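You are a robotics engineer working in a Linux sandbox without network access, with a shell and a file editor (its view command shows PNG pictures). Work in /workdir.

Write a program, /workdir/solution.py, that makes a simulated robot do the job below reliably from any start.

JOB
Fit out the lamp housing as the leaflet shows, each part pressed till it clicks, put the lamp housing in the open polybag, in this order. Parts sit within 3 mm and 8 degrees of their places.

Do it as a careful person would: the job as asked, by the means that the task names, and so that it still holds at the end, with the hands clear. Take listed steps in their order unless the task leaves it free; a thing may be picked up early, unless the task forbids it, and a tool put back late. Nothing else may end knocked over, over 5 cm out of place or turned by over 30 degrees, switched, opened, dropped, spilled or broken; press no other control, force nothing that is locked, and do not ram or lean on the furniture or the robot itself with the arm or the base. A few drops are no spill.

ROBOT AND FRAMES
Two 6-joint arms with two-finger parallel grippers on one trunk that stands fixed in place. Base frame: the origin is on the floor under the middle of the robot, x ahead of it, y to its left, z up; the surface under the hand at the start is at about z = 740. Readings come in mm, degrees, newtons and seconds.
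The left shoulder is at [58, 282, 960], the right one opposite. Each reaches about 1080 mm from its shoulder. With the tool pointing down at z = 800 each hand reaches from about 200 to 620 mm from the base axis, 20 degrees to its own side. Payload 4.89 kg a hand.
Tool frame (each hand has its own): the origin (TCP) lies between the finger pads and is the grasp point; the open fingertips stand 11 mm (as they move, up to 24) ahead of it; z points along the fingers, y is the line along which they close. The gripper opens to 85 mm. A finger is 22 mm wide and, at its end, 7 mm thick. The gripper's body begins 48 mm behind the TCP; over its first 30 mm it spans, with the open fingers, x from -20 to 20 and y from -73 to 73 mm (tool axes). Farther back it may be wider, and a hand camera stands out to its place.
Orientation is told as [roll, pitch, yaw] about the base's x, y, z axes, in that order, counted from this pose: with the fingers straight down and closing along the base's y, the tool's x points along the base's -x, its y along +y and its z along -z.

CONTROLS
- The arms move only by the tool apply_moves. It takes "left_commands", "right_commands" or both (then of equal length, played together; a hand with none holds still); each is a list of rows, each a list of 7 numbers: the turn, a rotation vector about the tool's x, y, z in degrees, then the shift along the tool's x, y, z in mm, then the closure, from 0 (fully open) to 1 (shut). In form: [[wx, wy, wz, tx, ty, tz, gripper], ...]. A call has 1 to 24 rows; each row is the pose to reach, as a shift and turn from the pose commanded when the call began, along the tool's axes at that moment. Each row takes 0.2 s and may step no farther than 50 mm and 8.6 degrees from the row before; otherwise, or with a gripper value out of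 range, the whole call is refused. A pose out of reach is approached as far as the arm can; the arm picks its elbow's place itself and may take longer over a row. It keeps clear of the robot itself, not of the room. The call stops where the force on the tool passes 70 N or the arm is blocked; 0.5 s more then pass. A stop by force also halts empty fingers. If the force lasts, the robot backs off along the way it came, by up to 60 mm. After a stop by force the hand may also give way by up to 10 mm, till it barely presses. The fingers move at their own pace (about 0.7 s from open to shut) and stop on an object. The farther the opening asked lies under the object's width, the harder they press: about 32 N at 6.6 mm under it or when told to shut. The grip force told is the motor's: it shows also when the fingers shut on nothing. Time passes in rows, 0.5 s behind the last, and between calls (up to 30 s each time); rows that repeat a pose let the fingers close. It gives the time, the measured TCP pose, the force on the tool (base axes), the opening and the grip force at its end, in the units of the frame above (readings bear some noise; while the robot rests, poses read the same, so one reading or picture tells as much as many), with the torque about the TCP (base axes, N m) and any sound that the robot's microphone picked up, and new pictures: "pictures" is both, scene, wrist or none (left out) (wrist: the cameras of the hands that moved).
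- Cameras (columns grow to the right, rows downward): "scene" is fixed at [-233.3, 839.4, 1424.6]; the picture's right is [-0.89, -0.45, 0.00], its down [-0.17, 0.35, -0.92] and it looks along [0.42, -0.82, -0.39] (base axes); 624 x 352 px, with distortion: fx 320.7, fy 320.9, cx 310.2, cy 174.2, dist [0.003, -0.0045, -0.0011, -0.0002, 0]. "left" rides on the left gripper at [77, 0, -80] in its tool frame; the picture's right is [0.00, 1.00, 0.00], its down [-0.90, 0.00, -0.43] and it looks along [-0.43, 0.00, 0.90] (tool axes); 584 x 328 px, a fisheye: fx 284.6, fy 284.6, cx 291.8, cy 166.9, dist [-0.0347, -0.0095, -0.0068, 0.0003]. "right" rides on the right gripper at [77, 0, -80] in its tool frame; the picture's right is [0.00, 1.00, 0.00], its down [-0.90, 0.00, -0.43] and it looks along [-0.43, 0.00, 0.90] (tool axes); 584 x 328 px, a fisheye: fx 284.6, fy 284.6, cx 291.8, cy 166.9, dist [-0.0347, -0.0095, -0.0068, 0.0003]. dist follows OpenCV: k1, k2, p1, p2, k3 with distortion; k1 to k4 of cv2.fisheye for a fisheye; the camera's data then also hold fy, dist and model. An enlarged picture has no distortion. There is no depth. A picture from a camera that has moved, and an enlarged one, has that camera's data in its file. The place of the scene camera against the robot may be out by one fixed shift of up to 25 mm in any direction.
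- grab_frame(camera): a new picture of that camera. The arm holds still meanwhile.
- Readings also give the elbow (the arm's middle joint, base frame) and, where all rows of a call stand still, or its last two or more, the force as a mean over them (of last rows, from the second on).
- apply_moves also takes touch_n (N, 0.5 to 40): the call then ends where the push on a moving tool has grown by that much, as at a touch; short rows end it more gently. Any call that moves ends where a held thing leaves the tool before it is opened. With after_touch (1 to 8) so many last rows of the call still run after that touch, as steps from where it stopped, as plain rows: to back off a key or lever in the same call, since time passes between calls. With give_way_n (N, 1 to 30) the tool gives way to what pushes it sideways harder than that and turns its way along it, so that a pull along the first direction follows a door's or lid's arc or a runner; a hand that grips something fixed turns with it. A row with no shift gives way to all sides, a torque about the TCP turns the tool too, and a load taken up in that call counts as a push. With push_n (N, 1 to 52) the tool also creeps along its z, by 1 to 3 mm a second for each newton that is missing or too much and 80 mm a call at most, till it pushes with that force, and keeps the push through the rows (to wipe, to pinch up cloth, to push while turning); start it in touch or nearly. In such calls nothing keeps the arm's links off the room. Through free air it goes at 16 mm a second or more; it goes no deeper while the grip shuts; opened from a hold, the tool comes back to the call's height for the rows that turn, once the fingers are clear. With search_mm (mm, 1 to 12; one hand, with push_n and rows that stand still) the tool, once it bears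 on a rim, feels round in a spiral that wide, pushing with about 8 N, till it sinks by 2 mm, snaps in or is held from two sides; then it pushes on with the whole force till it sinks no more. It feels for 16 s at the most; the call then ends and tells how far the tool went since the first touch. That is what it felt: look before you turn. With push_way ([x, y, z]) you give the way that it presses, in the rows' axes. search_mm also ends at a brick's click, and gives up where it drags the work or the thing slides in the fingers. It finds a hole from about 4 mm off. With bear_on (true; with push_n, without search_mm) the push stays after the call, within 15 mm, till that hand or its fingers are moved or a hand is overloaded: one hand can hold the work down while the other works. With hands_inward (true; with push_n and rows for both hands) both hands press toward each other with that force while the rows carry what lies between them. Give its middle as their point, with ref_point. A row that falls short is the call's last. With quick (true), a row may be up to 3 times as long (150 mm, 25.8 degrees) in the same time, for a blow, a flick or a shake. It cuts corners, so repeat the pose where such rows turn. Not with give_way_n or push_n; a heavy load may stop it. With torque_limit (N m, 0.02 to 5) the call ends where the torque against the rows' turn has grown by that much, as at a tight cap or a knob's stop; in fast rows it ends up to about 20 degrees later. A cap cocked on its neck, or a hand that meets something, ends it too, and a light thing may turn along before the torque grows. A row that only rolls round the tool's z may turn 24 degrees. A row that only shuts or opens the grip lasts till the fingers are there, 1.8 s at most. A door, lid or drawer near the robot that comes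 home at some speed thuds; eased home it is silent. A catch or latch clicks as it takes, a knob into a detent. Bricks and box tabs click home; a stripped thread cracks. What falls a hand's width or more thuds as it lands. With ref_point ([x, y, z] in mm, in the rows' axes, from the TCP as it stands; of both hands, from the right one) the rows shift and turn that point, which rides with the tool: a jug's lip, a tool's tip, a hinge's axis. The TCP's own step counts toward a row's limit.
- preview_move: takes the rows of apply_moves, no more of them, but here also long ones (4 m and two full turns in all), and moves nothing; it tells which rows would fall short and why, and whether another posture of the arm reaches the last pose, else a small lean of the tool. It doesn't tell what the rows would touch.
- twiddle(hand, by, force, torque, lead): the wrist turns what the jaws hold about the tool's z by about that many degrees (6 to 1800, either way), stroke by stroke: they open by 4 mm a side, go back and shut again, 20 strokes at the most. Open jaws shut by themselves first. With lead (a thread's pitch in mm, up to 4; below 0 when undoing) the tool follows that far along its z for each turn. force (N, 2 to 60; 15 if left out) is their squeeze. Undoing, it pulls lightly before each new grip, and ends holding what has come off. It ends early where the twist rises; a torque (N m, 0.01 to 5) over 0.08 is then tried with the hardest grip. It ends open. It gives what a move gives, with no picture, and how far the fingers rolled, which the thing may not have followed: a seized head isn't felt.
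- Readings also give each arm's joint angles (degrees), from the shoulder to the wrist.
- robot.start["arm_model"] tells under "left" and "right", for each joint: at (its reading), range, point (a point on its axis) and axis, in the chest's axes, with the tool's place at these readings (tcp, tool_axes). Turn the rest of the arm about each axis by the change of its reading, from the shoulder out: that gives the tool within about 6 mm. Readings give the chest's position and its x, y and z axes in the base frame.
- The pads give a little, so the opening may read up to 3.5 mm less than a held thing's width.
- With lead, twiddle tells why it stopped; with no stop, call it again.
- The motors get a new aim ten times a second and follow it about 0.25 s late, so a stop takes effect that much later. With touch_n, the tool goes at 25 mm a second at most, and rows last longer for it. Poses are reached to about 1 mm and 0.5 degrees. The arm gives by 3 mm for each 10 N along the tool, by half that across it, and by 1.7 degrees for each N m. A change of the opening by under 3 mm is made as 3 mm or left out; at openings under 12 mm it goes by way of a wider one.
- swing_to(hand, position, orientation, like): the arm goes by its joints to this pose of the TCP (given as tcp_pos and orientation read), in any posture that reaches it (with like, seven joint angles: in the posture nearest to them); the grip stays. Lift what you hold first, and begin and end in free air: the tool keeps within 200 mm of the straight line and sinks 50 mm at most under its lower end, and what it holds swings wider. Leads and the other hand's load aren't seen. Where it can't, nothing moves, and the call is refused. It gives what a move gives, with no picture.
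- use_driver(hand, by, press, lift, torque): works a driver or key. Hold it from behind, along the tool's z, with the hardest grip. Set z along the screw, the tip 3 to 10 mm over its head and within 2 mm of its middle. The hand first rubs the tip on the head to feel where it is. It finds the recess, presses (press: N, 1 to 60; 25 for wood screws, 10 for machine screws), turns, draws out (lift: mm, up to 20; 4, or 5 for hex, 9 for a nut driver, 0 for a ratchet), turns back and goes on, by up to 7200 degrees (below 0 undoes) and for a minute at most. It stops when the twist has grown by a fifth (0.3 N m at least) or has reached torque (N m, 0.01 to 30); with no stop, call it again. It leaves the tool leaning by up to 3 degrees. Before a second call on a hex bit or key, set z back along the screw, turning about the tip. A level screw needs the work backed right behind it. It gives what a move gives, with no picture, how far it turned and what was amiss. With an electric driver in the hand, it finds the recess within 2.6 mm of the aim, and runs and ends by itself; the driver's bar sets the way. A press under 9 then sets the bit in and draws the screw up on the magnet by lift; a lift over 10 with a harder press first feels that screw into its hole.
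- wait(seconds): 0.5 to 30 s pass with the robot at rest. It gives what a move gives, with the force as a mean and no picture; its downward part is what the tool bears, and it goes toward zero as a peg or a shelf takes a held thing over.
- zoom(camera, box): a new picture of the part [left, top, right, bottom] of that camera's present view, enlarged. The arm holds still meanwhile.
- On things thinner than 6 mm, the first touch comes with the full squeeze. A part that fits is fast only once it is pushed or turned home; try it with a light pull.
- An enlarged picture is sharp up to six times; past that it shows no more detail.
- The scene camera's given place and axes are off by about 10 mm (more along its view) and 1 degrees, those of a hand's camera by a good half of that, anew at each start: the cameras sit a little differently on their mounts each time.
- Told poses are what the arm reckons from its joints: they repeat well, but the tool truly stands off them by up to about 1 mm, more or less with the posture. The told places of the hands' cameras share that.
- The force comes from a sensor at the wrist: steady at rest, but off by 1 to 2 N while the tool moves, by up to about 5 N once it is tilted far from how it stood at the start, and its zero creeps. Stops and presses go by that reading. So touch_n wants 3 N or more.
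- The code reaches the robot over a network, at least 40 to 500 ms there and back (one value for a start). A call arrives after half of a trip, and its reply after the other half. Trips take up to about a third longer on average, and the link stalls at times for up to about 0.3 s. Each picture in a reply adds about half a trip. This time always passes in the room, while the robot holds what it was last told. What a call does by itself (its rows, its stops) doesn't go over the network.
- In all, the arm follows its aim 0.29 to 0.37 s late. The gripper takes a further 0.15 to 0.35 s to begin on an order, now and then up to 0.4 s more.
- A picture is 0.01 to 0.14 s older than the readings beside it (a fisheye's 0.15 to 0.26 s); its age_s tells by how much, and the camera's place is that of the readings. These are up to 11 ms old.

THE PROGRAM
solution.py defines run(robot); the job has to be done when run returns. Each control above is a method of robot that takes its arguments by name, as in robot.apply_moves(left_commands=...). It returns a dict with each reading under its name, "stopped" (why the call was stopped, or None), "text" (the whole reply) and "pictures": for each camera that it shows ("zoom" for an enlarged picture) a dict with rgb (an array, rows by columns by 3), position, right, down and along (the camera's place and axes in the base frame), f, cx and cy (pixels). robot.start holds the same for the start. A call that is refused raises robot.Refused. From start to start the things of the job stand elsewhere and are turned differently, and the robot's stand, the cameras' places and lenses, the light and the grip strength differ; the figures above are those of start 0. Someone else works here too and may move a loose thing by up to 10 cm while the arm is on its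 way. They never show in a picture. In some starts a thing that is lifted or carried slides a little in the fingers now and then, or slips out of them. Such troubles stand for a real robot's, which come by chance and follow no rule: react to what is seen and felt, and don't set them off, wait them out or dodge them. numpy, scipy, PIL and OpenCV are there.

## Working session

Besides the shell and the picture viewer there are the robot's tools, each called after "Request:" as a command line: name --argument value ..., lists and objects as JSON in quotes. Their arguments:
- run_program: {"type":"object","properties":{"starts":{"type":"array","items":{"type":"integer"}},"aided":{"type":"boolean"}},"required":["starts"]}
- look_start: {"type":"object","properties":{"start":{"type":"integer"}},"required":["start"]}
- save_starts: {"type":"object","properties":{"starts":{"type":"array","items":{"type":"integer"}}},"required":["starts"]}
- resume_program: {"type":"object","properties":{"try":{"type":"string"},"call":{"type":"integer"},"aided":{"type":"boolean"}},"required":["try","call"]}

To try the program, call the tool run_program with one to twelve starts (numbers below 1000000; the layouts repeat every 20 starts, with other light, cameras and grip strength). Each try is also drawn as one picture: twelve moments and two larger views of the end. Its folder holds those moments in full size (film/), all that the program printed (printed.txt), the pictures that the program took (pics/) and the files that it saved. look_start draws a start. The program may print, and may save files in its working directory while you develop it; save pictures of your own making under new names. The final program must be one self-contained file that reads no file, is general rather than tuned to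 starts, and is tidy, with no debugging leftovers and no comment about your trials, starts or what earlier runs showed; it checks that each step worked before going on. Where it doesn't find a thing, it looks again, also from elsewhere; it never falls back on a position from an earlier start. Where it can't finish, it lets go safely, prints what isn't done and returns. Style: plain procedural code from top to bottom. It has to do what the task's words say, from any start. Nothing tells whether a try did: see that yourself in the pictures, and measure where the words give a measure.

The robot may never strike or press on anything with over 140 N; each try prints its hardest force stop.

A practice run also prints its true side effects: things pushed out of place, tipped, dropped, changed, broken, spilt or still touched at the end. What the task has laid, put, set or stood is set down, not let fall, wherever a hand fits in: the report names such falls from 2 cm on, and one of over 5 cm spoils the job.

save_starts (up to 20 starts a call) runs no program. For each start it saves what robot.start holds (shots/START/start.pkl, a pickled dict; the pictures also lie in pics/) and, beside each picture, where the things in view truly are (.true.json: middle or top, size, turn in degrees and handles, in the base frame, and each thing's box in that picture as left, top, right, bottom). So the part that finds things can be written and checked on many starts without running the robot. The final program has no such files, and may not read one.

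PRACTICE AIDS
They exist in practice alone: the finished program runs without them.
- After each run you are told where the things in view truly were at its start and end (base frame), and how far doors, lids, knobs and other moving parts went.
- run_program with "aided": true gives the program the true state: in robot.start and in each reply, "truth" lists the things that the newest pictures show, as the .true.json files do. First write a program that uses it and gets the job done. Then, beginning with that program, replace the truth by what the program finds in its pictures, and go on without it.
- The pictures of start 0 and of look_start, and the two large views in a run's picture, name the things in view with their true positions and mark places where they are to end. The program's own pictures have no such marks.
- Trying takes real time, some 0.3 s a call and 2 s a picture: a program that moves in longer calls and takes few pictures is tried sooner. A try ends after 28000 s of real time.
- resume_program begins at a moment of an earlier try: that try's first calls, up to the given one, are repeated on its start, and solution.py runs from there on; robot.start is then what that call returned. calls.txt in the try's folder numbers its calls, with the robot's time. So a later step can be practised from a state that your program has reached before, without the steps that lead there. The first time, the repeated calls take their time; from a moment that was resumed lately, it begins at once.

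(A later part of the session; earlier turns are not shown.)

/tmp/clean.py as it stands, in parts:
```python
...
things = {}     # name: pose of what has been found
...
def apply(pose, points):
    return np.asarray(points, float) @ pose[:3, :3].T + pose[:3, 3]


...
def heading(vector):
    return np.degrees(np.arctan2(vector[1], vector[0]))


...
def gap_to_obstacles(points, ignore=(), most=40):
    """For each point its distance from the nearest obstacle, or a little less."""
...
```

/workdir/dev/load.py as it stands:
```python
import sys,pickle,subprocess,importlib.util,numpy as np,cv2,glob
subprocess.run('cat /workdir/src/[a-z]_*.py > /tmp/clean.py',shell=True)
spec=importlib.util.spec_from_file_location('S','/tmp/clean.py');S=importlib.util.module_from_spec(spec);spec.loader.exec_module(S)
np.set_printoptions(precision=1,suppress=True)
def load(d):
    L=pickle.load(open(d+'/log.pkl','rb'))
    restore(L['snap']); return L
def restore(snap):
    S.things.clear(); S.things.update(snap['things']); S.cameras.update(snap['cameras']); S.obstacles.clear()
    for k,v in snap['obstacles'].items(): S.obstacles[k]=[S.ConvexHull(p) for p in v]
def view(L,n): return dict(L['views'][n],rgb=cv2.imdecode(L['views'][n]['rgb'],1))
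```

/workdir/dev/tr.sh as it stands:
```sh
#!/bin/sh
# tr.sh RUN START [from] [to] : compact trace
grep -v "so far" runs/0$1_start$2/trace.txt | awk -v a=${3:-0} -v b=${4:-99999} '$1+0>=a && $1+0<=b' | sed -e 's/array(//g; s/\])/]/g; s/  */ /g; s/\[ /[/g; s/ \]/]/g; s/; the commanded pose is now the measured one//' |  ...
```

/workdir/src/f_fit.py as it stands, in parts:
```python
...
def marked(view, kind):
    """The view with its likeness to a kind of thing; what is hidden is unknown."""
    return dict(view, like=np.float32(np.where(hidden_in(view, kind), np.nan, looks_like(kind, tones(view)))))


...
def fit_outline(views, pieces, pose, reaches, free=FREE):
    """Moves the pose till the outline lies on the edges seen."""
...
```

Request:
run_program --starts '[182,183,184,185,186,187,188,189,190,191,192,193]'

```text
start 182: the program ran to its end; ended at 678 s after 332 calls; force stops 0; side effects: none; picture: runs/055_start182/film.png
truly, at the start (base frame, mm): spring clip middle [614.0, 205.0, 747.0], turned -99.0 degrees; spring clip middle [461.0, 227.0, 747.0], turned -113.0 degrees; cable grommet middle [682.0, 386.0, 749.0], turned 147.0 degrees; terminal block middle [479.0, 98.0, 748.0], turned 4.0 degrees; terminal cover middle [573.0, 473.0, 751.0], turned 172.0 degrees; lamp driver middle [689.0, 229.0, 751.0], turned -91.0 degrees; lamp housing middle [612.0, 50.0, 802.0], turned -90.0 degrees; open polybag middle [612.0, -240.0, 779.0]
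truly, at the end (base frame, mm): spring clip middle [613.0, -313.0, 765.0], turned -90.0 degrees; spring clip middle [613.0, -159.0, 765.0], turned 90.0 degrees; cable grommet middle [613.0, -236.0, 783.0], turned -110.0 degrees; terminal block middle [579.0, -236.0, 789.0], turned -90.0 degrees; terminal cover middle [579.0, -236.0, 792.0], turned -90.0 degrees; lamp driver middle [646.0, -236.0, 792.0], turned -90.0 degrees; lamp housing middle [613.0, -236.0, 772.0], turned -90.0 degrees; open polybag middle [612.0, -240.0, 778.0]

start 183: the program ran to its end; ended at 864 s after 430 calls; force stops 0; side effects: none; picture: runs/055_start183/film.png
truly, at the start (base frame, mm): spring clip middle [596.0, 356.0, 755.0], turned -171.0 degrees; spring clip middle [746.0, 267.0, 747.0], turned 132.0 degrees; cable grommet middle [574.0, 410.0, 749.0], turned -34.0 degrees; terminal block middle [545.0, 188.0, 748.0], turned 9.0 degrees; terminal cover middle [750.0, 200.0, 751.0], turned 38.0 degrees; lamp driver middle [681.0, 441.0, 751.0], turned 153.0 degrees; lamp housing middle [712.0, 50.0, 802.0], turned -90.0 degrees; open polybag middle [712.0, -240.0, 779.0]
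truly, at the end (base frame, mm): spring clip middle [715.0, -315.0, 765.0], turned -90.0 degrees; spring clip middle [715.0, -161.0, 765.0], turned 90.0 degrees; cable grommet middle [715.0, -238.0, 783.0], turned 130.0 degrees; terminal block middle [681.0, -238.0, 789.0], turned -90.0 degrees; terminal cover middle [681.0, -238.0, 792.0], turned 90.0 degrees; lamp driver middle [748.0, -238.0, 792.0], turned -90.0 degrees; lamp housing middle [715.0, -238.0, 772.0], turned -90.0 degrees; open polybag middle [712.0, -240.0, 778.0]

start 184: the program ran to its end; ended at 841 s after 464 calls; force stops 0; side effects: none; picture: runs/055_start184/film.png
truly, at the start (base frame, mm): spring clip middle [619.0, 307.0, 755.0], turned 153.0 degrees; spring clip middle [699.0, 328.0, 747.0], turned 15.0 degrees; cable grommet middle [893.0, 392.0, 749.0], turned -12.0 degrees; terminal block middle [590.0, 125.0, 748.0], turned -136.0 degrees; terminal cover middle [725.0, 411.0, 751.0], turned -28.0 degrees; lamp driver middle [714.0, 225.0, 751.0], turned 151.0 degrees; lamp housing middle [712.0, 50.0, 802.0], turned -90.0 degrees; open polybag middle [712.0, -240.0, 779.0]
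truly, at the end (base frame, mm): spring clip middle [713.0, -314.0, 765.0], turned -90.0 degrees; spring clip middle [713.0, -160.0, 765.0], turned 89.0 degrees; cable grommet middle [713.0, -237.0, 783.0], turned 63.0 degrees; terminal block middle [679.0, -237.0, 789.0], turned -90.0 degrees; terminal cover middle [679.0, -237.0, 792.0], turned -89.0 degrees; lamp driver middle [746.0, -237.0, 792.0], turned -90.0 degrees; lamp housing middle [713.0, -237.0, 772.0], turned -90.0 degrees; open polybag middle [712.0, -240.0, 778.0]

start 185: the program ran to its end; ended at 657 s after 339 calls; force stops 0; side effects: none; picture: runs/055_start185/film.png
truly, at the start (base frame, mm): spring clip middle [387.0, 367.0, 747.0], turned 2.0 degrees; spring clip middle [793.0, 390.0, 747.0], turned 36.0 degrees; cable grommet middle [658.0, 229.0, 749.0], turned 75.0 degrees; terminal block middle [659.0, 425.0, 748.0], turned 8.0 degrees; terminal cover middle [601.0, 290.0, 751.0], turned -168.0 degrees; lamp driver middle [408.0, 113.0, 751.0], turned -30.0 degrees; lamp housing middle [562.0, 100.0, 802.0], turned -90.0 degrees; open polybag middle [562.0, -190.0, 779.0]; leaflet middle [813.0, 69.0, 873.0], turned -96.0 degrees
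truly, at the end (base frame, mm): spring clip middle [561.0, -113.0, 765.0], turned 90.0 degrees; spring clip middle [561.0, -267.0, 765.0], turned -90.0 degrees; cable grommet middle [561.0, -190.0, 783.0], turned 155.0 degrees; terminal block middle [527.0, -190.0, 789.0], turned 90.0 degrees; terminal cover middle [527.0, -190.0, 792.0], turned 90.0 degrees; lamp driver middle [594.0, -190.0, 792.0], turned -90.0 degrees; lamp housing middle [561.0, -190.0, 772.0], turned -90.0 degrees; open polybag middle [562.0, -190.0, 778.0]

start 186: the program ran to its end; ended at 743 s after 346 calls; force stops 0; side effects: none; picture: runs/055_start186/film.png
truly, at the start (base frame, mm): spring clip middle [876.0, 76.0, 747.0], turned -75.0 degrees; spring clip middle [766.0, 134.0, 747.0], turned -88.0 degrees; cable grommet middle [531.0, 83.0, 749.0], turned -95.0 degrees; terminal block middle [757.0, 91.0, 748.0], turned 8.0 degrees; terminal cover middle [707.0, 327.0, 751.0], turned 157.0 degrees; lamp driver middle [557.0, 6.0, 751.0], turned -55.0 degrees; lamp housing middle [712.0, -50.0, 802.0], turned -90.0 degrees; open polybag middle [712.0, -340.0, 779.0]
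truly, at the end (base frame, mm): spring clip middle [705.0, -411.0, 765.0], turned -91.0 degrees; spring clip middle [705.0, -257.0, 765.0], turned 90.0 degrees; cable grommet middle [705.0, -334.0, 783.0], turned 79.0 degrees; terminal block middle [671.0, -334.0, 789.0], turned 90.0 degrees; terminal cover middle [671.0, -334.0, 792.0], turned 90.0 degrees; lamp driver middle [738.0, -334.0, 792.0], turned -90.0 degrees; lamp housing middle [705.0, -334.0, 772.0], turned -90.0 degrees; open polybag middle [712.0, -340.0, 778.0]

start 187: the program ran to its end; ended at 908 s after 425 calls; force stops 0; side effects: none; picture: runs/055_start187/film.png
truly, at the start (base frame, mm): spring clip middle [677.0, 436.0, 747.0], turned -104.0 degrees; spring clip middle [781.0, 193.0, 747.0], turned 69.0 degrees; cable grommet middle [769.0, 236.0, 749.0], turned 3.0 degrees; terminal block middle [584.0, 34.0, 748.0], turned -179.0 degrees; terminal cover middle [747.0, 372.0, 751.0], turned 93.0 degrees; lamp driver middle [837.0, 92.0, 751.0], turned 91.0 degrees; lamp housing middle [712.0, 50.0, 802.0], turned -90.0 degrees; open polybag middle [712.0, -240.0, 779.0]
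truly, at the end (base frame, mm): spring clip middle [718.0, -312.0, 765.0], turned -91.0 degrees; spring clip middle [719.0, -158.0, 765.0], turned 90.0 degrees; cable grommet middle [719.0, -235.0, 783.0], turned 178.0 degrees; terminal block middle [685.0, -235.0, 789.0], turned -90.0 degrees; terminal cover middle [685.0, -235.0, 792.0], turned 90.0 degrees; lamp driver middle [752.0, -235.0, 792.0], turned -90.0 degrees; lamp housing middle [719.0, -235.0, 772.0], turned -90.0 degrees; open polybag middle [712.0, -240.0, 778.0]

start 188: the program ran to its end; ended at 714 s after 341 calls; force stops 0; side effects: none; picture: runs/055_start188/film.png
truly, at the start (base frame, mm): spring clip middle [498.0, 319.0, 747.0], turned 147.0 degrees; spring clip middle [669.0, 187.0, 747.0], turned 70.0 degrees; cable grommet middle [582.0, 258.0, 749.0], turned 36.0 degrees; terminal block middle [713.0, 238.0, 748.0], turned -12.0 degrees; terminal cover middle [831.0, 290.0, 751.0], turned 52.0 degrees; lamp driver middle [487.0, 36.0, 751.0], turned 77.0 degrees; lamp housing middle [612.0, -50.0, 802.0], turned -90.0 degrees; open polybag middle [612.0, -340.0, 779.0]
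truly, at the end (base frame, mm): spring clip middle [610.0, -414.0, 765.0], turned -90.0 degrees; spring clip middle [610.0, -260.0, 765.0], turned 90.0 degrees; cable grommet middle [610.0, -337.0, 783.0], turned -157.0 degrees; terminal block middle [576.0, -337.0, 789.0], turned 90.0 degrees; terminal cover middle [576.0, -337.0, 792.0], turned 91.0 degrees; lamp driver middle [643.0, -337.0, 792.0], turned -90.0 degrees; lamp housing middle [610.0, -337.0, 772.0], turned -90.0 degrees; open polybag middle [612.0, -340.0, 778.0]

start 189: the program ran to its end; ended at 826 s after 424 calls; force stops 0; side effects: none; picture: runs/055_start189/film.png
truly, at the start (base frame, mm): spring clip middle [719.0, 360.0, 747.0], turned -45.0 degrees; spring clip middle [613.0, 388.0, 747.0], turned -87.0 degrees; cable grommet middle [842.0, 224.0, 749.0], turned -176.0 degrees; terminal block middle [803.0, 171.0, 748.0], turned -21.0 degrees; terminal cover middle [536.0, 271.0, 751.0], turned -57.0 degrees; lamp driver middle [651.0, 186.0, 751.0], turned 39.0 degrees; lamp housing middle [712.0, 50.0, 802.0], turned -90.0 degrees; open polybag middle [712.0, -240.0, 779.0]
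truly, at the end (base frame, mm): spring clip middle [715.0, -161.0, 765.0], turned 90.0 degrees; spring clip middle [715.0, -316.0, 765.0], turned -90.0 degrees; cable grommet middle [715.0, -238.0, 783.0], turned 126.0 degrees; terminal block middle [681.0, -239.0, 789.0], turned -90.0 degrees; terminal cover middle [681.0, -239.0, 792.0], turned -90.0 degrees; lamp driver middle [748.0, -238.0, 792.0], turned -90.0 degrees; lamp housing middle [715.0, -238.0, 772.0], turned -90.0 degrees; open polybag middle [712.0, -240.0, 778.0]

start 190: the program ran to its end; ended at 679 s after 369 calls; force stops 0; side effects: none; picture: runs/055_start190/film.png
truly, at the start (base frame, mm): spring clip middle [857.0, 65.0, 747.0], turned -165.0 degrees; spring clip middle [572.0, 307.0, 748.0], turned 36.0 degrees; cable grommet middle [773.0, 322.0, 749.0], turned 28.0 degrees; terminal block middle [656.0, 363.0, 748.0], turned -87.0 degrees; terminal cover middle [766.0, 184.0, 751.0], turned -106.0 degrees; lamp driver middle [557.0, 103.0, 751.0], turned 78.0 degrees; lamp housing middle [712.0, 0.0, 802.0], turned -90.0 degrees; open polybag middle [712.0, -290.0, 779.0]
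truly, at the end (base frame, mm): spring clip middle [711.0, -364.0, 765.0], turned -89.0 degrees; spring clip middle [710.0, -209.0, 765.0], turned 90.0 degrees; cable grommet middle [710.0, -286.0, 783.0], turned 95.0 degrees; terminal block middle [676.0, -287.0, 789.0], turned -89.0 degrees; terminal cover middle [676.0, -287.0, 792.0], turned -90.0 degrees; lamp driver middle [743.0, -286.0, 792.0], turned -90.0 degrees; lamp housing middle [710.0, -286.0, 772.0], turned -90.0 degrees; open polybag middle [712.0, -290.0, 778.0]

start 191: the program ran to its end; ended at 840 s after 453 calls; force stops 0; side effects: none; picture: runs/055_start191/film.png
truly, at the start (base frame, mm): spring clip middle [711.0, 401.0, 747.0], turned 14.0 degrees; spring clip middle [563.0, 389.0, 743.0], turned -83.0 degrees; cable grommet middle [747.0, 320.0, 749.0], turned 126.0 degrees; terminal block middle [544.0, 448.0, 748.0], turned 152.0 degrees; terminal cover middle [724.0, 259.0, 751.0], turned -166.0 degrees; lamp driver middle [763.0, 523.0, 751.0], turned -27.0 degrees; lamp housing middle [712.0, 100.0, 802.0], turned -90.0 degrees; open polybag middle [712.0, -190.0, 779.0]
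truly, at the end (base frame, mm): spring clip middle [718.0, -265.0, 765.0], turned -90.0 degrees; spring clip middle [719.0, -111.0, 765.0], turned 89.0 degrees; cable grommet middle [718.0, -188.0, 783.0], turned -105.0 degrees; terminal block middle [684.0, -188.0, 789.0], turned 90.0 degrees; terminal cover middle [684.0, -188.0, 792.0], turned -90.0 degrees; lamp driver middle [751.0, -188.0, 792.0], turned -90.0 degrees; lamp housing middle [718.0, -188.0, 772.0], turned -90.0 degrees; open polybag middle [712.0, -190.0, 778.0]

start 192: the program ran to its end; ended at 808 s after 343 calls; force stops 0; side effects: none; picture: runs/055_start192/film.png
truly, at the start (base frame, mm): spring clip middle [716.0, 443.0, 747.0], turned -87.0 degrees; spring clip middle [374.0, 306.0, 747.0], turned 178.0 degrees; cable grommet middle [554.0, 214.0, 749.0], turned 139.0 degrees; terminal block middle [636.0, 208.0, 748.0], turned 136.0 degrees; terminal cover middle [617.0, 313.0, 751.0], turned -146.0 degrees; lamp driver middle [558.0, 463.0, 751.0], turned 95.0 degrees; lamp housing middle [562.0, 50.0, 802.0], turned -90.0 degrees; open polybag middle [562.0, -240.0, 779.0]
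truly, at the end (base frame, mm): spring clip middle [568.0, -159.0, 765.0], turned 90.0 degrees; spring clip middle [569.0, -313.0, 765.0], turned -89.0 degrees; cable grommet middle [569.0, -236.0, 783.0], turned -91.0 degrees; terminal block middle [535.0, -236.0, 789.0], turned 90.0 degrees; terminal cover middle [535.0, -236.0, 792.0], turned -90.0 degrees; lamp driver middle [602.0, -236.0, 792.0], turned -90.0 degrees; lamp housing middle [569.0, -236.0, 772.0], turned -90.0 degrees; open polybag middle [562.0, -240.0, 778.0]

start 193: the program ran to its end; ended at 626 s after 333 calls; force stops 0; side effects: none; picture: runs/055_start193/film.png
truly, at the start (base frame, mm): spring clip middle [612.0, 384.0, 747.0], turned -113.0 degrees; spring clip middle [642.0, 210.0, 747.0], turned -16.0 degrees; cable grommet middle [433.0, 214.0, 749.0], turned -65.0 degrees; terminal block middle [499.0, 13.0, 748.0], turned -40.0 degrees; terminal cover middle [629.0, 318.0, 751.0], turned 102.0 degrees; lamp driver middle [723.0, 199.0, 751.0], turned -161.0 degrees; lamp housing middle [612.0, 50.0, 802.0], turned -90.0 degrees; open polybag middle [612.0, -240.0, 779.0]
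truly, at the end (base frame, mm): spring clip middle [610.0, -315.0, 765.0], turned -89.0 degrees; spring clip middle [609.0, -161.0, 765.0], turned 91.0 degrees; cable grommet middle [610.0, -238.0, 783.0], turned -12.0 degrees; terminal block middle [576.0, -238.0, 789.0], turned -89.0 degrees; terminal cover middle [576.0, -238.0, 792.0], turned 90.0 degrees; lamp driver middle [643.0, -237.0, 792.0], turned -90.0 degrees; lamp housing middle [610.0, -238.0, 772.0], turned -90.0 degrees; open polybag middle [612.0, -240.0, 778.0]
```

```bash
cd /workdir; python3 dev/t42.py 55; W=150 sh dev/tr.sh 55 191 | grep -v -E "housing True|deck clear" | head -16
```

```text
055:182
055:183 slip:clip(r257,z79,t2)
055:184 pressfail:clip
055:185
055:186 shift6
055:187 NO VIEWPOINT
055:188
055:189 slip:clip(r223,z63,t2) pressfail:grommet
055:190
055:191 takefail:clip NO PLAN SPREAD
055:192
055:193
 27.1 bag 0.86 [715. -179.3] 0 view 1
 81.7 bag 0.84 [715.1 -188.5] -1 view 1
 81.7 survey True {'housing': ([712.0, 99.0], 0), 'nest': ([712.0, 99.0], 0), 'leaflet': ([854.0, 192.0], -2), 'bag': ([715.0, -188.0], -1), 'rack': (
 105.7 pose clip left 0.88 ([562.6, 389.4, 743.3], [-19., 0., -98.], -83) views [19, 20, 21] call 50
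 105.7 plan left cost 7.0 close y tilt 50 open +5 roll 108 to [672. 479.] next left
 126.6 TAKE FAILED o 18.7 grip N 0.1 missed [0. 0. 0.] call 59
 150.4 pose clip left 0.90 ([569.2, 391.6, 743.3], [-19., 0., -98.], -90) views [27, 28, 29] call 73
 150.4 NO PLAN
 150.4 SPREAD [569. 392.] view 29 left width 41 cost -0.22 at [559. 390.] to [672. 479.]
 170.3 take o 6.8 grip N 39.4 missed [-0.2 0. 0.7] call 80
 [0.1 -0.1 20.4] 
 193.0 pose clip left 0.91 ([671.5, 467.1, 743.3], [-19., 0., -98.], -93) views [31, 32, 33] call 92
 193.0 plan left cost 4.8 close y tilt 50 open +10 roll 108 to [772. 379.] next left
 211.0 take o 13.7 grip N 40.0 missed [0.2 -0. -0.3] call 100
 [0.5 0. 0.3] 
 245.0 pose clip left 0.91 ([776.7, 385.1, 744.1], [-0., -0., 100.], -123) views [36, 37, 38] call 114
```

Request:
run_program --starts '[194,195,196,197,198,199,200,201,202,203,204,205]'

```text
start 194: the program ran to its end; ended at 678 s after 346 calls; force stops 0; side effects: none; picture: runs/056_start194/film.png
truly, at the start (base frame, mm): spring clip middle [865.0, 58.0, 747.0], turned -43.0 degrees; spring clip middle [539.0, 235.0, 745.0], turned 131.0 degrees; cable grommet middle [892.0, 158.0, 749.0], turned 9.0 degrees; terminal block middle [615.0, 39.0, 748.0], turned -36.0 degrees; terminal cover middle [677.0, 85.0, 751.0], turned 143.0 degrees; lamp driver middle [755.0, 142.0, 751.0], turned -76.0 degrees; lamp housing middle [662.0, -100.0, 802.0], turned -90.0 degrees; open polybag middle [662.0, -390.0, 779.0]
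truly, at the end (base frame, mm): spring clip middle [660.0, -312.0, 765.0], turned 90.0 degrees; spring clip middle [660.0, -466.0, 765.0], turned -89.0 degrees; cable grommet middle [660.0, -389.0, 783.0], turned 106.0 degrees; terminal block middle [626.0, -389.0, 789.0], turned 90.0 degrees; terminal cover middle [626.0, -389.0, 792.0], turned -90.0 degrees; lamp driver middle [693.0, -389.0, 792.0], turned -90.0 degrees; lamp housing middle [660.0, -389.0, 772.0], turned -90.0 degrees; open polybag middle [662.0, -390.0, 778.0]

start 195: the program ran to its end; ended at 693 s after 368 calls; force stops 0; side effects: none; picture: runs/056_start195/film.png
truly, at the start (base frame, mm): spring clip middle [581.0, 343.0, 755.0], turned 159.0 degrees; spring clip middle [568.0, 505.0, 747.0], turned 0.0 degrees; cable grommet middle [877.0, 220.0, 749.0], turned -176.0 degrees; terminal block middle [839.0, 417.0, 748.0], turned -173.0 degrees; terminal cover middle [716.0, 464.0, 751.0], turned 124.0 degrees; lamp driver middle [847.0, 8.0, 751.0], turned 84.0 degrees; lamp housing middle [712.0, 100.0, 802.0], turned -90.0 degrees; open polybag middle [712.0, -190.0, 779.0]
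truly, at the end (base frame, mm): spring clip middle [716.0, -269.0, 765.0], turned -90.0 degrees; spring clip middle [716.0, -115.0, 765.0], turned 92.0 degrees; cable grommet middle [716.0, -192.0, 783.0], turned -94.0 degrees; terminal block middle [682.0, -192.0, 789.0], turned -90.0 degrees; terminal cover middle [682.0, -192.0, 792.0], turned 91.0 degrees; lamp driver middle [749.0, -192.0, 792.0], turned -90.0 degrees; lamp housing middle [716.0, -192.0, 772.0], turned -90.0 degrees; open polybag middle [712.0, -190.0, 778.0]

start 196: the program ran to its end; ended at 754 s after 349 calls; force stops 0; side effects: none; picture: runs/056_start196/film.png
truly, at the start (base frame, mm): spring clip middle [639.0, 313.0, 747.0], turned -18.0 degrees; spring clip middle [678.0, 257.0, 747.0], turned -157.0 degrees; cable grommet middle [640.0, 106.0, 749.0], turned -129.0 degrees; terminal block middle [521.0, 71.0, 748.0], turned 137.0 degrees; terminal cover middle [779.0, 365.0, 751.0], turned 121.0 degrees; lamp driver middle [699.0, 405.0, 751.0], turned -157.0 degrees; lamp housing middle [662.0, -50.0, 802.0], turned -90.0 degrees; open polybag middle [662.0, -340.0, 779.0]
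truly, at the end (base frame, mm): spring clip middle [660.0, -414.0, 765.0], turned -90.0 degrees; spring clip middle [659.0, -259.0, 765.0], turned 91.0 degrees; cable grommet middle [659.0, -336.0, 783.0], turned -50.0 degrees; terminal block middle [625.0, -337.0, 788.0], turned 90.0 degrees; terminal cover middle [625.0, -337.0, 791.0], turned 90.0 degrees; lamp driver middle [692.0, -336.0, 792.0], turned -90.0 degrees; lamp housing middle [659.0, -336.0, 772.0], turned -90.0 degrees; open polybag middle [662.0, -340.0, 778.0]

start 197: the program ran to its end; ended at 834 s after 425 calls; force stops 0; side effects: none; picture: runs/056_start197/film.png
truly, at the start (base frame, mm): spring clip middle [490.0, 112.0, 751.0], turned 126.0 degrees; spring clip middle [759.0, 174.0, 747.0], turned -47.0 degrees; cable grommet middle [452.0, -125.0, 749.0], turned 59.0 degrees; terminal block middle [671.0, 155.0, 748.0], turned -112.0 degrees; terminal cover middle [793.0, 292.0, 751.0], turned 4.0 degrees; lamp driver middle [697.0, 67.0, 751.0], turned -32.0 degrees; lamp housing middle [612.0, -100.0, 802.0], turned -90.0 degrees; open polybag middle [612.0, -390.0, 779.0]
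truly, at the end (base frame, mm): spring clip middle [610.0, -464.0, 765.0], turned -90.0 degrees; spring clip middle [610.0, -310.0, 765.0], turned 89.0 degrees; cable grommet middle [610.0, -387.0, 783.0], turned 88.0 degrees; terminal block middle [576.0, -387.0, 789.0], turned -91.0 degrees; terminal cover middle [576.0, -387.0, 792.0], turned 90.0 degrees; lamp driver middle [643.0, -387.0, 792.0], turned -90.0 degrees; lamp housing middle [610.0, -387.0, 772.0], turned -90.0 degrees; open polybag middle [612.0, -390.0, 778.0]

start 198: the program ran to its end; ended at 623 s after 337 calls; force stops 0; side effects: none; picture: runs/056_start198/film.png
truly, at the start (base frame, mm): spring clip middle [545.0, 286.0, 745.0], turned -56.0 degrees; spring clip middle [759.0, 148.0, 747.0], turned -7.0 degrees; cable grommet middle [645.0, 284.0, 749.0], turned 16.0 degrees; terminal block middle [703.0, 315.0, 748.0], turned -79.0 degrees; terminal cover middle [518.0, -49.0, 751.0], turned -58.0 degrees; lamp driver middle [664.0, 131.0, 751.0], turned 103.0 degrees; lamp housing middle [662.0, -50.0, 802.0], turned -90.0 degrees; open polybag middle [662.0, -340.0, 779.0]
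truly, at the end (base frame, mm): spring clip middle [669.0, -414.0, 765.0], turned -91.0 degrees; spring clip middle [670.0, -260.0, 765.0], turned 89.0 degrees; cable grommet middle [669.0, -337.0, 783.0], turned -17.0 degrees; terminal block middle [635.0, -337.0, 789.0], turned -90.0 degrees; terminal cover middle [635.0, -337.0, 792.0], turned -90.0 degrees; lamp driver middle [702.0, -337.0, 792.0], turned -91.0 degrees; lamp housing middle [669.0, -337.0, 772.0], turned -90.0 degrees; open polybag middle [662.0, -340.0, 778.0]

start 199: the program ran to its end; ended at 625 s after 344 calls; force stops 0; side effects: none; picture: runs/056_start199/film.png
truly, at the start (base frame, mm): spring clip middle [491.0, 37.0, 747.0], turned -12.0 degrees; spring clip middle [672.0, 286.0, 747.0], turned 146.0 degrees; cable grommet middle [721.0, 125.0, 749.0], turned -177.0 degrees; terminal block middle [804.0, 388.0, 748.0], turned -42.0 degrees; terminal cover middle [660.0, 187.0, 751.0], turned -140.0 degrees; lamp driver middle [730.0, 286.0, 751.0], turned 92.0 degrees; lamp housing middle [662.0, 0.0, 802.0], turned -90.0 degrees; open polybag middle [662.0, -290.0, 779.0]
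truly, at the end (base frame, mm): spring clip middle [660.0, -210.0, 765.0], turned 90.0 degrees; spring clip middle [660.0, -364.0, 765.0], turned -89.0 degrees; cable grommet middle [660.0, -287.0, 783.0], turned 161.0 degrees; terminal block middle [626.0, -287.0, 789.0], turned -90.0 degrees; terminal cover middle [626.0, -287.0, 792.0], turned -90.0 degrees; lamp driver middle [693.0, -287.0, 792.0], turned -90.0 degrees; lamp housing middle [660.0, -287.0, 772.0], turned -90.0 degrees; open polybag middle [662.0, -290.0, 778.0]

start 200: the program ran to its end; ended at 635 s after 332 calls; force stops 0; side effects: none; picture: runs/056_start200/film.png
truly, at the start (base frame, mm): spring clip middle [637.0, 334.0, 747.0], turned -128.0 degrees; spring clip middle [560.0, 12.0, 747.0], turned -160.0 degrees; cable grommet middle [842.0, 174.0, 749.0], turned -3.0 degrees; terminal block middle [537.0, 101.0, 748.0], turned 16.0 degrees; terminal cover middle [748.0, 328.0, 751.0], turned 179.0 degrees; lamp driver middle [784.0, 206.0, 751.0], turned -82.0 degrees; lamp housing middle [712.0, 0.0, 802.0], turned -90.0 degrees; open polybag middle [712.0, -290.0, 779.0]
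truly, at the end (base frame, mm): spring clip middle [715.0, -363.0, 765.0], turned -90.0 degrees; spring clip middle [716.0, -209.0, 765.0], turned 90.0 degrees; cable grommet middle [716.0, -286.0, 783.0], turned 95.0 degrees; terminal block middle [682.0, -285.0, 789.0], turned 90.0 degrees; terminal cover middle [682.0, -285.0, 792.0], turned -90.0 degrees; lamp driver middle [749.0, -286.0, 792.0], turned -90.0 degrees; lamp housing middle [716.0, -286.0, 772.0], turned -90.0 degrees; open polybag middle [712.0, -290.0, 778.0]

start 201: the program ran to its end; ended at 717 s after 355 calls; force stops 0; side effects: none; picture: runs/056_start201/film.png
truly, at the start (base frame, mm): spring clip middle [902.0, 322.0, 747.0], turned 16.0 degrees; spring clip middle [632.0, 4.0, 747.0], turned -157.0 degrees; cable grommet middle [867.0, -59.0, 749.0], turned 52.0 degrees; terminal block middle [833.0, 240.0, 748.0], turned 48.0 degrees; terminal cover middle [871.0, 53.0, 751.0], turned -121.0 degrees; lamp driver middle [939.0, 137.0, 751.0], turned 124.0 degrees; lamp housing middle [762.0, -100.0, 802.0], turned -90.0 degrees; open polybag middle [762.0, -390.0, 779.0]
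truly, at the end (base frame, mm): spring clip middle [763.0, -310.0, 765.0], turned 89.0 degrees; spring clip middle [762.0, -464.0, 765.0], turned -90.0 degrees; cable grommet middle [762.0, -387.0, 783.0], turned 48.0 degrees; terminal block middle [728.0, -387.0, 789.0], turned 90.0 degrees; terminal cover middle [728.0, -387.0, 792.0], turned -90.0 degrees; lamp driver middle [795.0, -387.0, 792.0], turned -90.0 degrees; lamp housing middle [762.0, -387.0, 772.0], turned -90.0 degrees; open polybag middle [762.0, -390.0, 778.0]

start 202: the program ran to its end; ended at 621 s after 327 calls; force stops 0; side effects: none; picture: runs/056_start202/film.png
truly, at the start (base frame, mm): spring clip middle [614.0, 205.0, 747.0], turned -99.0 degrees; spring clip middle [461.0, 227.0, 747.0], turned -113.0 degrees; cable grommet middle [682.0, 386.0, 749.0], turned 147.0 degrees; terminal block middle [479.0, 98.0, 748.0], turned 4.0 degrees; terminal cover middle [573.0, 473.0, 751.0], turned 172.0 degrees; lamp driver middle [689.0, 229.0, 751.0], turned -91.0 degrees; lamp housing middle [612.0, 50.0, 802.0], turned -90.0 degrees; open polybag middle [612.0, -240.0, 779.0]
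truly, at the end (base frame, mm): spring clip middle [620.0, -312.0, 765.0], turned -90.0 degrees; spring clip middle [620.0, -158.0, 765.0], turned 90.0 degrees; cable grommet middle [620.0, -235.0, 783.0], turned 61.0 degrees; terminal block middle [586.0, -235.0, 789.0], turned 90.0 degrees; terminal cover middle [586.0, -235.0, 792.0], turned -90.0 degrees; lamp driver middle [653.0, -235.0, 792.0], turned -90.0 degrees; lamp housing middle [620.0, -235.0, 772.0], turned -90.0 degrees; open polybag middle [612.0, -240.0, 778.0]

start 203: the program ran to its end; ended at 668 s after 352 calls; force stops 0; side effects: none; picture: runs/056_start203/film.png
truly, at the start (base frame, mm): spring clip middle [596.0, 356.0, 755.0], turned -171.0 degrees; spring clip middle [746.0, 266.0, 747.0], turned 132.0 degrees; cable grommet middle [574.0, 410.0, 749.0], turned -34.0 degrees; terminal block middle [545.0, 188.0, 748.0], turned 8.0 degrees; terminal cover middle [750.0, 200.0, 751.0], turned 38.0 degrees; lamp driver middle [681.0, 441.0, 751.0], turned 153.0 degrees; lamp housing middle [712.0, 50.0, 802.0], turned -90.0 degrees; open polybag middle [712.0, -240.0, 779.0]
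truly, at the end (base frame, mm): spring clip middle [712.0, -314.0, 765.0], turned -90.0 degrees; spring clip middle [712.0, -160.0, 765.0], turned 90.0 degrees; cable grommet middle [712.0, -237.0, 783.0], turned 108.0 degrees; terminal block middle [678.0, -237.0, 789.0], turned -91.0 degrees; terminal cover middle [678.0, -237.0, 792.0], turned 90.0 degrees; lamp driver middle [745.0, -237.0, 792.0], turned -90.0 degrees; lamp housing middle [712.0, -237.0, 772.0], turned -90.0 degrees; open polybag middle [712.0, -240.0, 778.0]

start 204: the program ran to its end; ended at 697 s after 358 calls; force stops 0; side effects: none; picture: runs/056_start204/film.png
truly, at the start (base frame, mm): spring clip middle [619.0, 307.0, 755.0], turned 153.0 degrees; spring clip middle [699.0, 328.0, 747.0], turned 15.0 degrees; cable grommet middle [893.0, 392.0, 749.0], turned -12.0 degrees; terminal block middle [590.0, 125.0, 748.0], turned -136.0 degrees; terminal cover middle [725.0, 411.0, 751.0], turned -28.0 degrees; lamp driver middle [714.0, 225.0, 751.0], turned 151.0 degrees; lamp housing middle [712.0, 50.0, 802.0], turned -90.0 degrees; open polybag middle [712.0, -240.0, 779.0]
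truly, at the end (base frame, mm): spring clip middle [713.0, -317.0, 765.0], turned -90.0 degrees; spring clip middle [713.0, -163.0, 765.0], turned 90.0 degrees; cable grommet middle [713.0, -240.0, 783.0], turned 65.0 degrees; terminal block middle [679.0, -240.0, 789.0], turned -90.0 degrees; terminal cover middle [679.0, -240.0, 792.0], turned -90.0 degrees; lamp driver middle [746.0, -240.0, 792.0], turned -90.0 degrees; lamp housing middle [713.0, -240.0, 772.0], turned -90.0 degrees; open polybag middle [712.0, -240.0, 778.0]

start 205: the program ran to its end; ended at 622 s after 333 calls; force stops 0; side effects: none; picture: runs/056_start205/film.png
truly, at the start (base frame, mm): spring clip middle [387.0, 367.0, 747.0], turned 2.0 degrees; spring clip middle [793.0, 390.0, 747.0], turned 36.0 degrees; cable grommet middle [658.0, 229.0, 749.0], turned 75.0 degrees; terminal block middle [659.0, 425.0, 748.0], turned 8.0 degrees; terminal cover middle [601.0, 290.0, 751.0], turned -168.0 degrees; lamp driver middle [408.0, 113.0, 751.0], turned -30.0 degrees; lamp housing middle [562.0, 100.0, 802.0], turned -90.0 degrees; open polybag middle [562.0, -190.0, 779.0]; leaflet middle [813.0, 69.0, 873.0], turned -96.0 degrees
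truly, at the end (base frame, mm): spring clip middle [560.0, -109.0, 765.0], turned 91.0 degrees; spring clip middle [560.0, -263.0, 765.0], turned -92.0 degrees; cable grommet middle [560.0, -186.0, 783.0], turned 164.0 degrees; terminal block middle [526.0, -186.0, 789.0], turned -90.0 degrees; terminal cover middle [526.0, -186.0, 792.0], turned -90.0 degrees; lamp driver middle [593.0, -186.0, 792.0], turned -90.0 degrees; lamp housing middle [560.0, -186.0, 772.0], turned -90.0 degrees; open polybag middle [562.0, -190.0, 778.0]
```

```bash
cd /workdir && python3 dev/t42.py 56; cat > dev/t59.py <<'E'
import sys; sys.path.insert(0,'/workdir/dev')
from load import *
import collections
d=collections.defaultdict(list)
for f in sorted(glob.glob('/workdir/runs/04[3467]_start*')+glob.glob('/workdir/runs/05[156]_start*')):
    L=pickle.load(open(f+'/log.pkl','rb')); sn=[e for e in L['events'] if e[0]=='pose'][0][-1]; R=sn['things']['rack']; H=sn['things']['nest']
    d[int(f.split('start')[1])%20].append([*(R[:2,3]),S.heading(R[:3,0]),*(H[:2,3])])
for k in sorted(d): a=np.array(d[k]); print(k,len(a),a.mean(0),a.std(0), a[:,0])
E
python3 dev/t59.py; for f in runs/0[3-5]*_start{11,31,51,71,111,131,151,171,191}; do [ -f $f/trace.txt ] && echo $f $(grep -A2 -m1 "pose clip.*56[0-9]\.[0-9 ], 3[89]" $f/trace.txt | tail -2 | cut -c8-70 | tr '\n' '|'); done 2>/dev/null
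```

```text
056:194
056:195
056:196
056:197 takefail:clip takefail:clip slip:clip(r244,z37,t149)
056:198
056:199
056:200
056:201
056:202
056:203
056:204 moved:cover
056:205
0 5 [609.7 240.   -0.1 712.4  -0.2] [0.3 0.3 0.1 0.3 0.4] [610.1 609.3 609.5 609.9 609.4]
1 4 [ 660.1  140.1    0.1  761.9 -100.3] [0.9 0.3 0.3 0.3 0.4] [661.4 660.  659.8 659.1]
2 4 [509.5 290.5   0.1 611.8  50.3] [0.5 0.6 0.3 0.2 0.4] [510.  509.8 509.6 508.6]
3 4 [610.  290.5   0.  711.9  50. ] [0.4 0.7 0.2 0.1 0.5] [610.2 609.4 610.3 610.3]
4 5 [609.6 290.    0.  711.7  49.7] [0.3 0.7 0.2 0.5 0.6] [609.2 609.4 610.1 609.3 609.8]
5 5 [459.4 340.8   0.  562.1  99.9] [1.  0.8 0.3 0.4 0.4] [458.1 459.1 459.  460.  460.9]
6 4 [610.6 190.7  -0.1 712.3 -49.7] [0.5 0.4 0.1 0.5 0.6] [611.2 610.6 610.7 609.8]
7 4 [611.1 290.2  -0.1 711.8  49.6] [0.5 0.4 0.1 0.6 0.4] [610.7 611.5 610.7 611.7]
8 4 [509.3 190.1   0.1 612.5 -50.2] [0.7 0.3 0.2 0.8 0.4] [508.8 509.1 508.8 510.5]
9 4 [609.5 290.7  -0.1 712.   49.9] [0.7 0.2 0.2 0.3 0.2] [609.3 608.7 609.4 610.6]
10 4 [610.4 240.5   0.  712.2  -0.6] [0.6 1.  0.1 0.6 0.4] [609.8 610.6 609.8 611.3]
11 4 [610.5 340.8   0.  711.9  99.8] [0.6 0.4 0.1 0.4 0.5] [610.  609.9 611.2 610.9]
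12 5 [460.1 290.5   0.2 561.8  50. ] [0.7 0.8 0.4 0.3 0.5] [459.9 459.1 460.1 461.  460.7]
13 4 [509.8 290.3   0.  611.6  49.8] [0.2 0.2 0.2 0.4 0.2] [509.6 509.7 509.9 510. ]
14 4 [559.2 139.8   0.  661.8 -99.9] [2.  0.7 0.2 0.2 0.7] [560.2 557.2 557.3 562. ]
15 4 [610.5 340.8  -0.  711.9  99.9] [0.5 0.5 0.1 0.7 0.2] [610.5 611.2 609.8 610.7]
16 4 [559.4 190.6  -0.  661.6 -49.8] [0.9 0.6 0.2 0.5 0.3] [559.5 559.  558.3 560.8]
17 4 [ 509.1  140.5    0.   612.1 -100.1] [0.2 0.4 0.1 0.4 0.6] [508.8 509.3 509.2 509.3]
18 4 [559.3 190.3   0.  661.8 -50.2] [1.2 0.3 0.2 0.3 0.5] [559.4 559.7 560.6 557.4]
19 4 [559.8 239.2  -0.  662.1  -0.2] [0.8 0.3 0.2 0.6 0.6] [558.6 559.7 560.4 560.6]
runs/035_start71 plan left cost 19.0 close y tilt 14 open +5 roll 0 to [673. 478|take o 12.5 grip N 27.9 missed [0.7 0. 0.9] call 58|
runs/041_start111 plan left cost 19.0 close y tilt 16 open +5 roll 0 to [673. 481|take o 13.7 grip N 32.9 missed [-0.1 0. -0.1] call 58|
runs/043_start131 plan left cost 17.8 close y tilt 16 open +5 roll 0 to [697. 380|take o 13.5 grip N 28.9 missed [-0. 0. -0.5] call 115|
runs/046_start151 plan left cost 19.0 close y tilt 15 open +5 roll 0 to [697. 431|take o 13.7 grip N 29.8 missed [-0.9 0. -0.4] call 115|
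runs/051_start171 plan left cost 6.3 close y tilt 34 open +5 roll 108 to [671. 48| lower [ 0.2 -0.3 5.8] F [1.3, -0.9, 0.2] touch|
runs/055_start191 plan left cost 7.0 close y tilt 50 open +5 roll 108 to [672. 47|TAKE FAILED o 18.7 grip N 0.1 missed [0. 0. 0.] call 59|
```

```bash
cd /workdir && W=150 sh dev/tr.sh 56 197 | grep -v -E "housing True|deck clear" | head -24; sed -n 76,120p src/f_fit.py; cat > dev/t60.py <<'E'
# rack refit from the close views of a part
import sys; sys.path.insert(0,'/workdir/dev')
from load import *
from numpy.linalg import inv
for f in sorted(glob.glob('/workdir/runs/04[67]_start*')+glob.glob('/workdir/runs/05[156]_start*')):
    L=pickle.load(open(f+'/log.pkl','rb'))
    for _,kind,ns,part,sc,P,snap in [e for e in L['events'] if e[0]=='pose']:
        restore(snap); R=S.things['rack']; d=S.gap_to_obstacles(part['middle'][None],[k for k in S.obstacles if k!='rack'])[0]
        if d>25: continue
        T=np.round((S.things['nest'][:2,3]-(12,0))/50)*50+(12-102,240)
        vs=[S.marked(view(L,n),'rack') for n in ns]
        Q=S.fit_outline(vs,S.BOARD,R,(2,1.5,1,1),S.SLIDING)
        print(f[-12:],kind,'%.0f'%d,'at',S.apply(inv(R),part['middle'])[:2].round(),'before',R[:2,3]-T,'%.1f'%S.heading(R[:3,0]),'after',Q[:2,3]-T,'%.1f'%S.heading(Q[:3,0]))
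E
python3 dev/t60.py
```

```text
 28.6 bag 0.86 [612.3 -382.5] 0 view 1
 80.2 bag 0.84 [610.9 -387.6] -1 view 1
 80.2 survey True {'housing': ([611.0, -100.0], 0), 'nest': ([611.0, -100.0], 0), 'leaflet': ([874.0, -142.0], -2), 'bag': ([611.0, -388.0], -1), 'rac
 105.5 pose clip left 0.91 ([759.2, 173.6, 746.9], [0., 100., -0.], 1) views [19, 20, 21] call 50
 105.5 plan left cost 4.0 close x tilt 0 open +10 roll 50 to [746. -20.] next left
 123.5 take o 40.3 grip N 36.7 missed [-0.5 0. 0.1] call 58
 [0.4 -0.7 0.3] 
 151.7 pose clip left 0.90 ([748.6, -20.1, 744.1], [-0., 0., 100.], 6) views [24, 25, 26] call 71
 151.7 plan left cost 0.0 close y tilt 23 open +10 SEAT 0
 174.1 take o 13.7 grip N 36.5 missed [0.1 0. 0.] call 80
 [0.1 -0.1 -0.2] 8N
 199.1 ! left [613.5 -4.9 809.7] F [-1.0, 1.1, 14.9] o 13.7 ['heard: snap']
 200.2 press [0.5 -0.2 -2.] F [-0.7, -0.1, 7.8]
 218.8 pose clip left 0.91 ([489.1, 113.5, 749.4], [-17., -9., -98.], 126) views [30, 31, 32] call 107
 218.8 plan left cost 14.8 close y tilt 16 open +10 roll 0 to [596. 105.] next left
 238.5 TAKE FAILED o 23.9 grip N 0.1 missed [-0. 0. 0.] call 116
 263.7 pose clip left 0.90 ([485.3, 106.9, 749.3], [-18., -12., -98.], 157) views [37, 38, 39] call 129
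 263.7 plan left cost 15.8 close y tilt 16 open +10 roll 0 to [596. 105.] next left
 282.6 TAKE FAILED o 23.9 grip N 0.0 missed [-0. 0. 0.] call 138
 307.8 pose clip left 0.92 ([485.8, 107.6, 749.2], [-17., -5., -98.], 163) views [44, 45, 46] call 151
 307.8 plan left cost 15.7 close y tilt 35 open +10 roll 0 to [596. 105.] next left
 323.1 ! left [483.7 108.9 777.] F [0.7, -1.1, 0.6] o 0.0 ['stopped in row 2 (left hand): the held thing left the tool']
 326.5 TAKE FAILED o 23.9 grip N 0.1 missed [0. 0. 0.] call 160
 352.1 pose clip left 0.92 ([485. , 103. , 749.4], [-16., -1., -99.], -164) views [51, 52, 53] call 173
def fit_outline(views, pieces, pose, reaches, free=FREE):
    """Moves the pose till the outline lies on the edges seen."""
    size = norm(np.ptp(np.vstack(pieces), axis=0)) / 3
    for reach in reaches:
        slopes, gaps, weights = [], [], []
        offsets, middle = np.linspace(-1.5, 1.5, 31) * reach, pose[:3, 3]
        for view in views:
            points, normals = outline(view, pieces, pose)
            pixels, scale = project(view, points), view["f"] / norm(middle - view["told"][:3, 3])
            lines = sample(view["like"], pixels[:, None] + normals[:, None] * offsets[:, None] * scale, np.nan)
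            drop = np.nan_to_num(sum(lines[:, 5 - k:26 - k] - lines[:, 5 + k:26 + k] for k in range(1, 6))) / 5
            drop = np.maximum(drop, 0) * np.exp(-0.7 * (offsets[5:26] / reach) ** 2)
            peak = np.where(drop > 0.7 * drop.max(1, keepdims=True), drop, 0)
            nudges = [*np.eye(3), *(np.cross(axis, points - middle) / size for axis in np.eye(3))]
            slopes.append(np.stack([((project(view, points + nudge / 10) - pixels) * normals).sum(1) * 10 / scale
                                    for nudge in nudges], 1))
            gaps.append(peak @ offsets[5:26] / (peak.sum(1) + 1e-9))
            weights.append(drop.max(1))
        slopes, gaps, weights = np.vstack(slopes) @ free.T, np.concatenate(gaps), np.concatenate(weights)
        step = np.zeros(len(free))
        for _ in range(3):
            weighted = slopes.T * weights / (1 + ((gaps - slopes @ step) / (0.4 * reach)) ** 2)
            step = np.linalg.solve(weighted @ slopes + 0.5 * np.eye(len(free)), weighted @ gaps)
        step = step @ free
        pose = shift(middle) @ small_pose(np.r_[step[:3], np.degrees(step[3:] / size)]) @ shift(-middle) @ pose
    return pose


def agreement(views, pieces, pose):
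    """The overlap of the thing's silhouette with what is seen in and just around it, from 0 to 1."""
    both = either = 0
    for view in views:
        mask = silhouette(view, pieces, pose)
        rim = int(8 * view["f"] / norm(pose[:3, 3] - view["told"][:3, 3]))
        seen = (view["like"] > 0.5) & grown(mask, rim)
        both += (seen & (mask > 0)).sum()
        either += ((seen | (mask > 0)) & ~np.isnan(view["like"])).sum()
    return both / max(either, 1)


046_start149 clip 5 at [ 5. 97.] before [-1.3  0.5] 0.1 after [-1.5  0.3] -0.4
046_start150 clip 4 at [-36.  67.] before [0.6 1.9] -0.2 after [-0.7  0.8] -0.1
046_start151 clip 15 at [-47.  48.] before [-0.1  1.1] 0.1 after [-0.6 -0.2] 0.2
046_start154 clip 8 at [-17.  97.] before [-2.8 -0.3] 0.2 after [-2.6 -0.2] -0.9
046_start155 clip 7 at [-29.   3.] before [1.2 1.3] -0.2 after [-0.4  0. ] -0.1
046_start157 clip 7 at [-20. -27.] before [-0.7  1.2] -0.0 after [-0.4  0.2] -0.1
047_start158 clip 5 at [-13.  98.] before [-0.3 -0.1] -0.0 after [-1.4 -0.7] -0.1
047_start160 clip 12 at [26. 95.] before [-0.5 -0.5] 0.1 after [-0.2 -0.7] -0.4
047_start162 clip 16 at [-48. -63.] before [-0.2  1. ] 0.7 after [0.4 0.6] -0.0
047_start163 clip 7 at [-10.  67.] before [-0.6 -0.3] -0.2 after [-0.8 -0. ] -0.2
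047_start163 grommet 25 at [-34. 122.] before [-0.6 -0.3] -0.2 after [-1.4 -0.5] -0.6
047_start164 clip 7 at [10. 18.] before [0.1 0.7] 0.1 after [-0.2 -0.9] 0.2
047_start166 block 7 at [-29. -50.] before [0.7 0.2] -0.2 after [-0.4 -0.1] 0.3
047_start166 block 7 at [18. 63.] before [0.7 0.2] -0.2 after [ 0.2 -0.5] 0.4
047_start169 clip 5 at [ 3. 97.] before [-0.6  0.9] -0.3 after [-0.2 -0.4] 0.1
051_start170 clip 3 at [-35.  70.] before [-0.2 -0.4] 0.1 after [-1.5  0.5] -0.6
051_start171 clip 16 at [-48.  48.] before [1.2 1.2] -0.1 after [-0.9 -0.1] -0.4
051_start171 clip 15 at [-47.  48.] before [1.2 1.2] -0.1 after [-1.   0.1] -0.4
051_start171 clip 15 at [-47.  48.] before [1.2 1.2] -0.1 after [-1.1  0.3] -0.4
051_start171 clip 15 at [-47.  48.] before [1.2 1.2] -0.1 after [-1.   0.1] -0.5
051_start171 clip 15 at [-47.  48.] before [1.2 1.2] -0.1 after [-1.  -0.1] -0.5
051_start171 clip 15 at [-47.  49.] before [1.2 1.2] -0.1 after [-1.1  0. ] -0.5
051_start171 clip 15 at [-47.  48.] before [1.2 1.2] -0.1 after [-1.2  0.2] -0.5
051_start171 clip 15 at [-47.  48.] before [1.2 1.2] -0.1 after [-1.   0.1] -0.5
051_start172 clip 7 at [-11.  21.] before [1.  1.6] 0.6 after [-0.1  0.5] -0.3
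051_start174 clip 9 at [-18.  97.] before [-2.7  0. ] -0.1 after [-2.2 -1.1] -0.5
051_start175 clip 7 at [-29.   4.] before [-0.2  1.3] -0.0 after [-1.  -0.1] -0.1
051_start177 clip 7 at [-20. -25.] before [-0.8  0.3] 0.0 after [-0.7  0.5] -0.2
051_start177 clip 5 at [  9. -97.] before [-0.8  0.3] 0.0 after [-0.1  0.5] -0.1
051_start178 clip 5 at [-14.  98.] before [0.6 0.4] -0.2 after [-0.4 -0.8] -0.4
051_start178 clip 5 at [-5. 97.] before [0.6 0.4] -0.2 after [-0.4 -0.7] -0.2
051_start180 clip 11 at [25. 95.] before [-0.1 -0.1] -0.0 after [ 0.5 -0.9] -0.3
055_start182 clip 16 at [-48. -64.] before [-0.4 -0.3] -0.2 after [-0.4 -0.6] 0.5
055_start183 clip 7 at [-8. 64.] before [0.3 1.3] -0.2 after [0.3 0.4] 0.1
055_start183 clip 16 at [48. 72.] before [0.3 1.3] -0.2 after [0.2 0.7] -0.1
055_start184 clip 7 at [11. 18.] before [-0.7  0.5] -0.1 after [-0.3 -0.3] 0.1
055_start189 clip 5 at [ 3. 97.] before [0.6 0.7] 0.0 after [ 0.3 -0.5] 0.2
055_start190 clip 4 at [-36.  69.] before [1.3 0.9] 0.2 after [-0.1  0.7] -0.0
055_start191 clip 15 at [-47.  50.] before [0.9 0.3] 0.1 after [-0.8 -0.1] -0.4
055_start191 clip 9 at [-41.  51.] before [0.9 0.3] 0.1 after [-0.8  0.3] -0.8
056_start194 clip 7 at [-16. 102.] before [ 2.  -1.4] -0.1 after [ 0.5 -1. ] -0.2
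056_start194 block 24 at [ 55. -99.] before [ 2.  -1.4] -0.1 after [0.6 0. ] -0.6
056_start195 clip 7 at [-29.   4.] before [0.7 0.1] -0.1 after [-0.5 -0.9] 0.1
056_start197 clip 7 at [-20. -24.] before [-0.7  0.3] 0.1 after [-0.4  1. ] -0.6
056_start197 clip 7 at [-25. -32.] before [-0.7  0.3] 0.1 after [-0.1  0.9] -0.6
056_start197 clip 7 at [-24. -32.] before [-0.7  0.3] 0.1 after [-0.  1.] -0.5
056_start197 clip 7 at [-25. -36.] before [-0.7  0.3] 0.1 after [-0.   0.8] -0.5
056_start198 clip 5 at [-11. 100.] before [-2.6  0.2] 0.4 after [-2.4 -0.6] -0.3
056_start200 clip 13 at [27. 94.] before [-0.6  0.2] -0.1 after [ 0.2 -0.6] -0.4
056_start202 clip 15 at [-47. -64.] before [-1.4  1.2] -0.1 after [-1.2  0.3] 0.5
056_start203 clip 7 at [-11.  71.] before [ 0.3 -0.1] 0.0 after [-0.3 -0.3] -0.7
056_start203 grommet 25 at [-34. 121.] before [ 0.3 -0.1] 0.0 after [-1.2 -0.8] -0.6
056_start204 clip 7 at [10. 19.] before [-0.2  0.3] 0.3 after [-0.7 -0.5] -0.2
```

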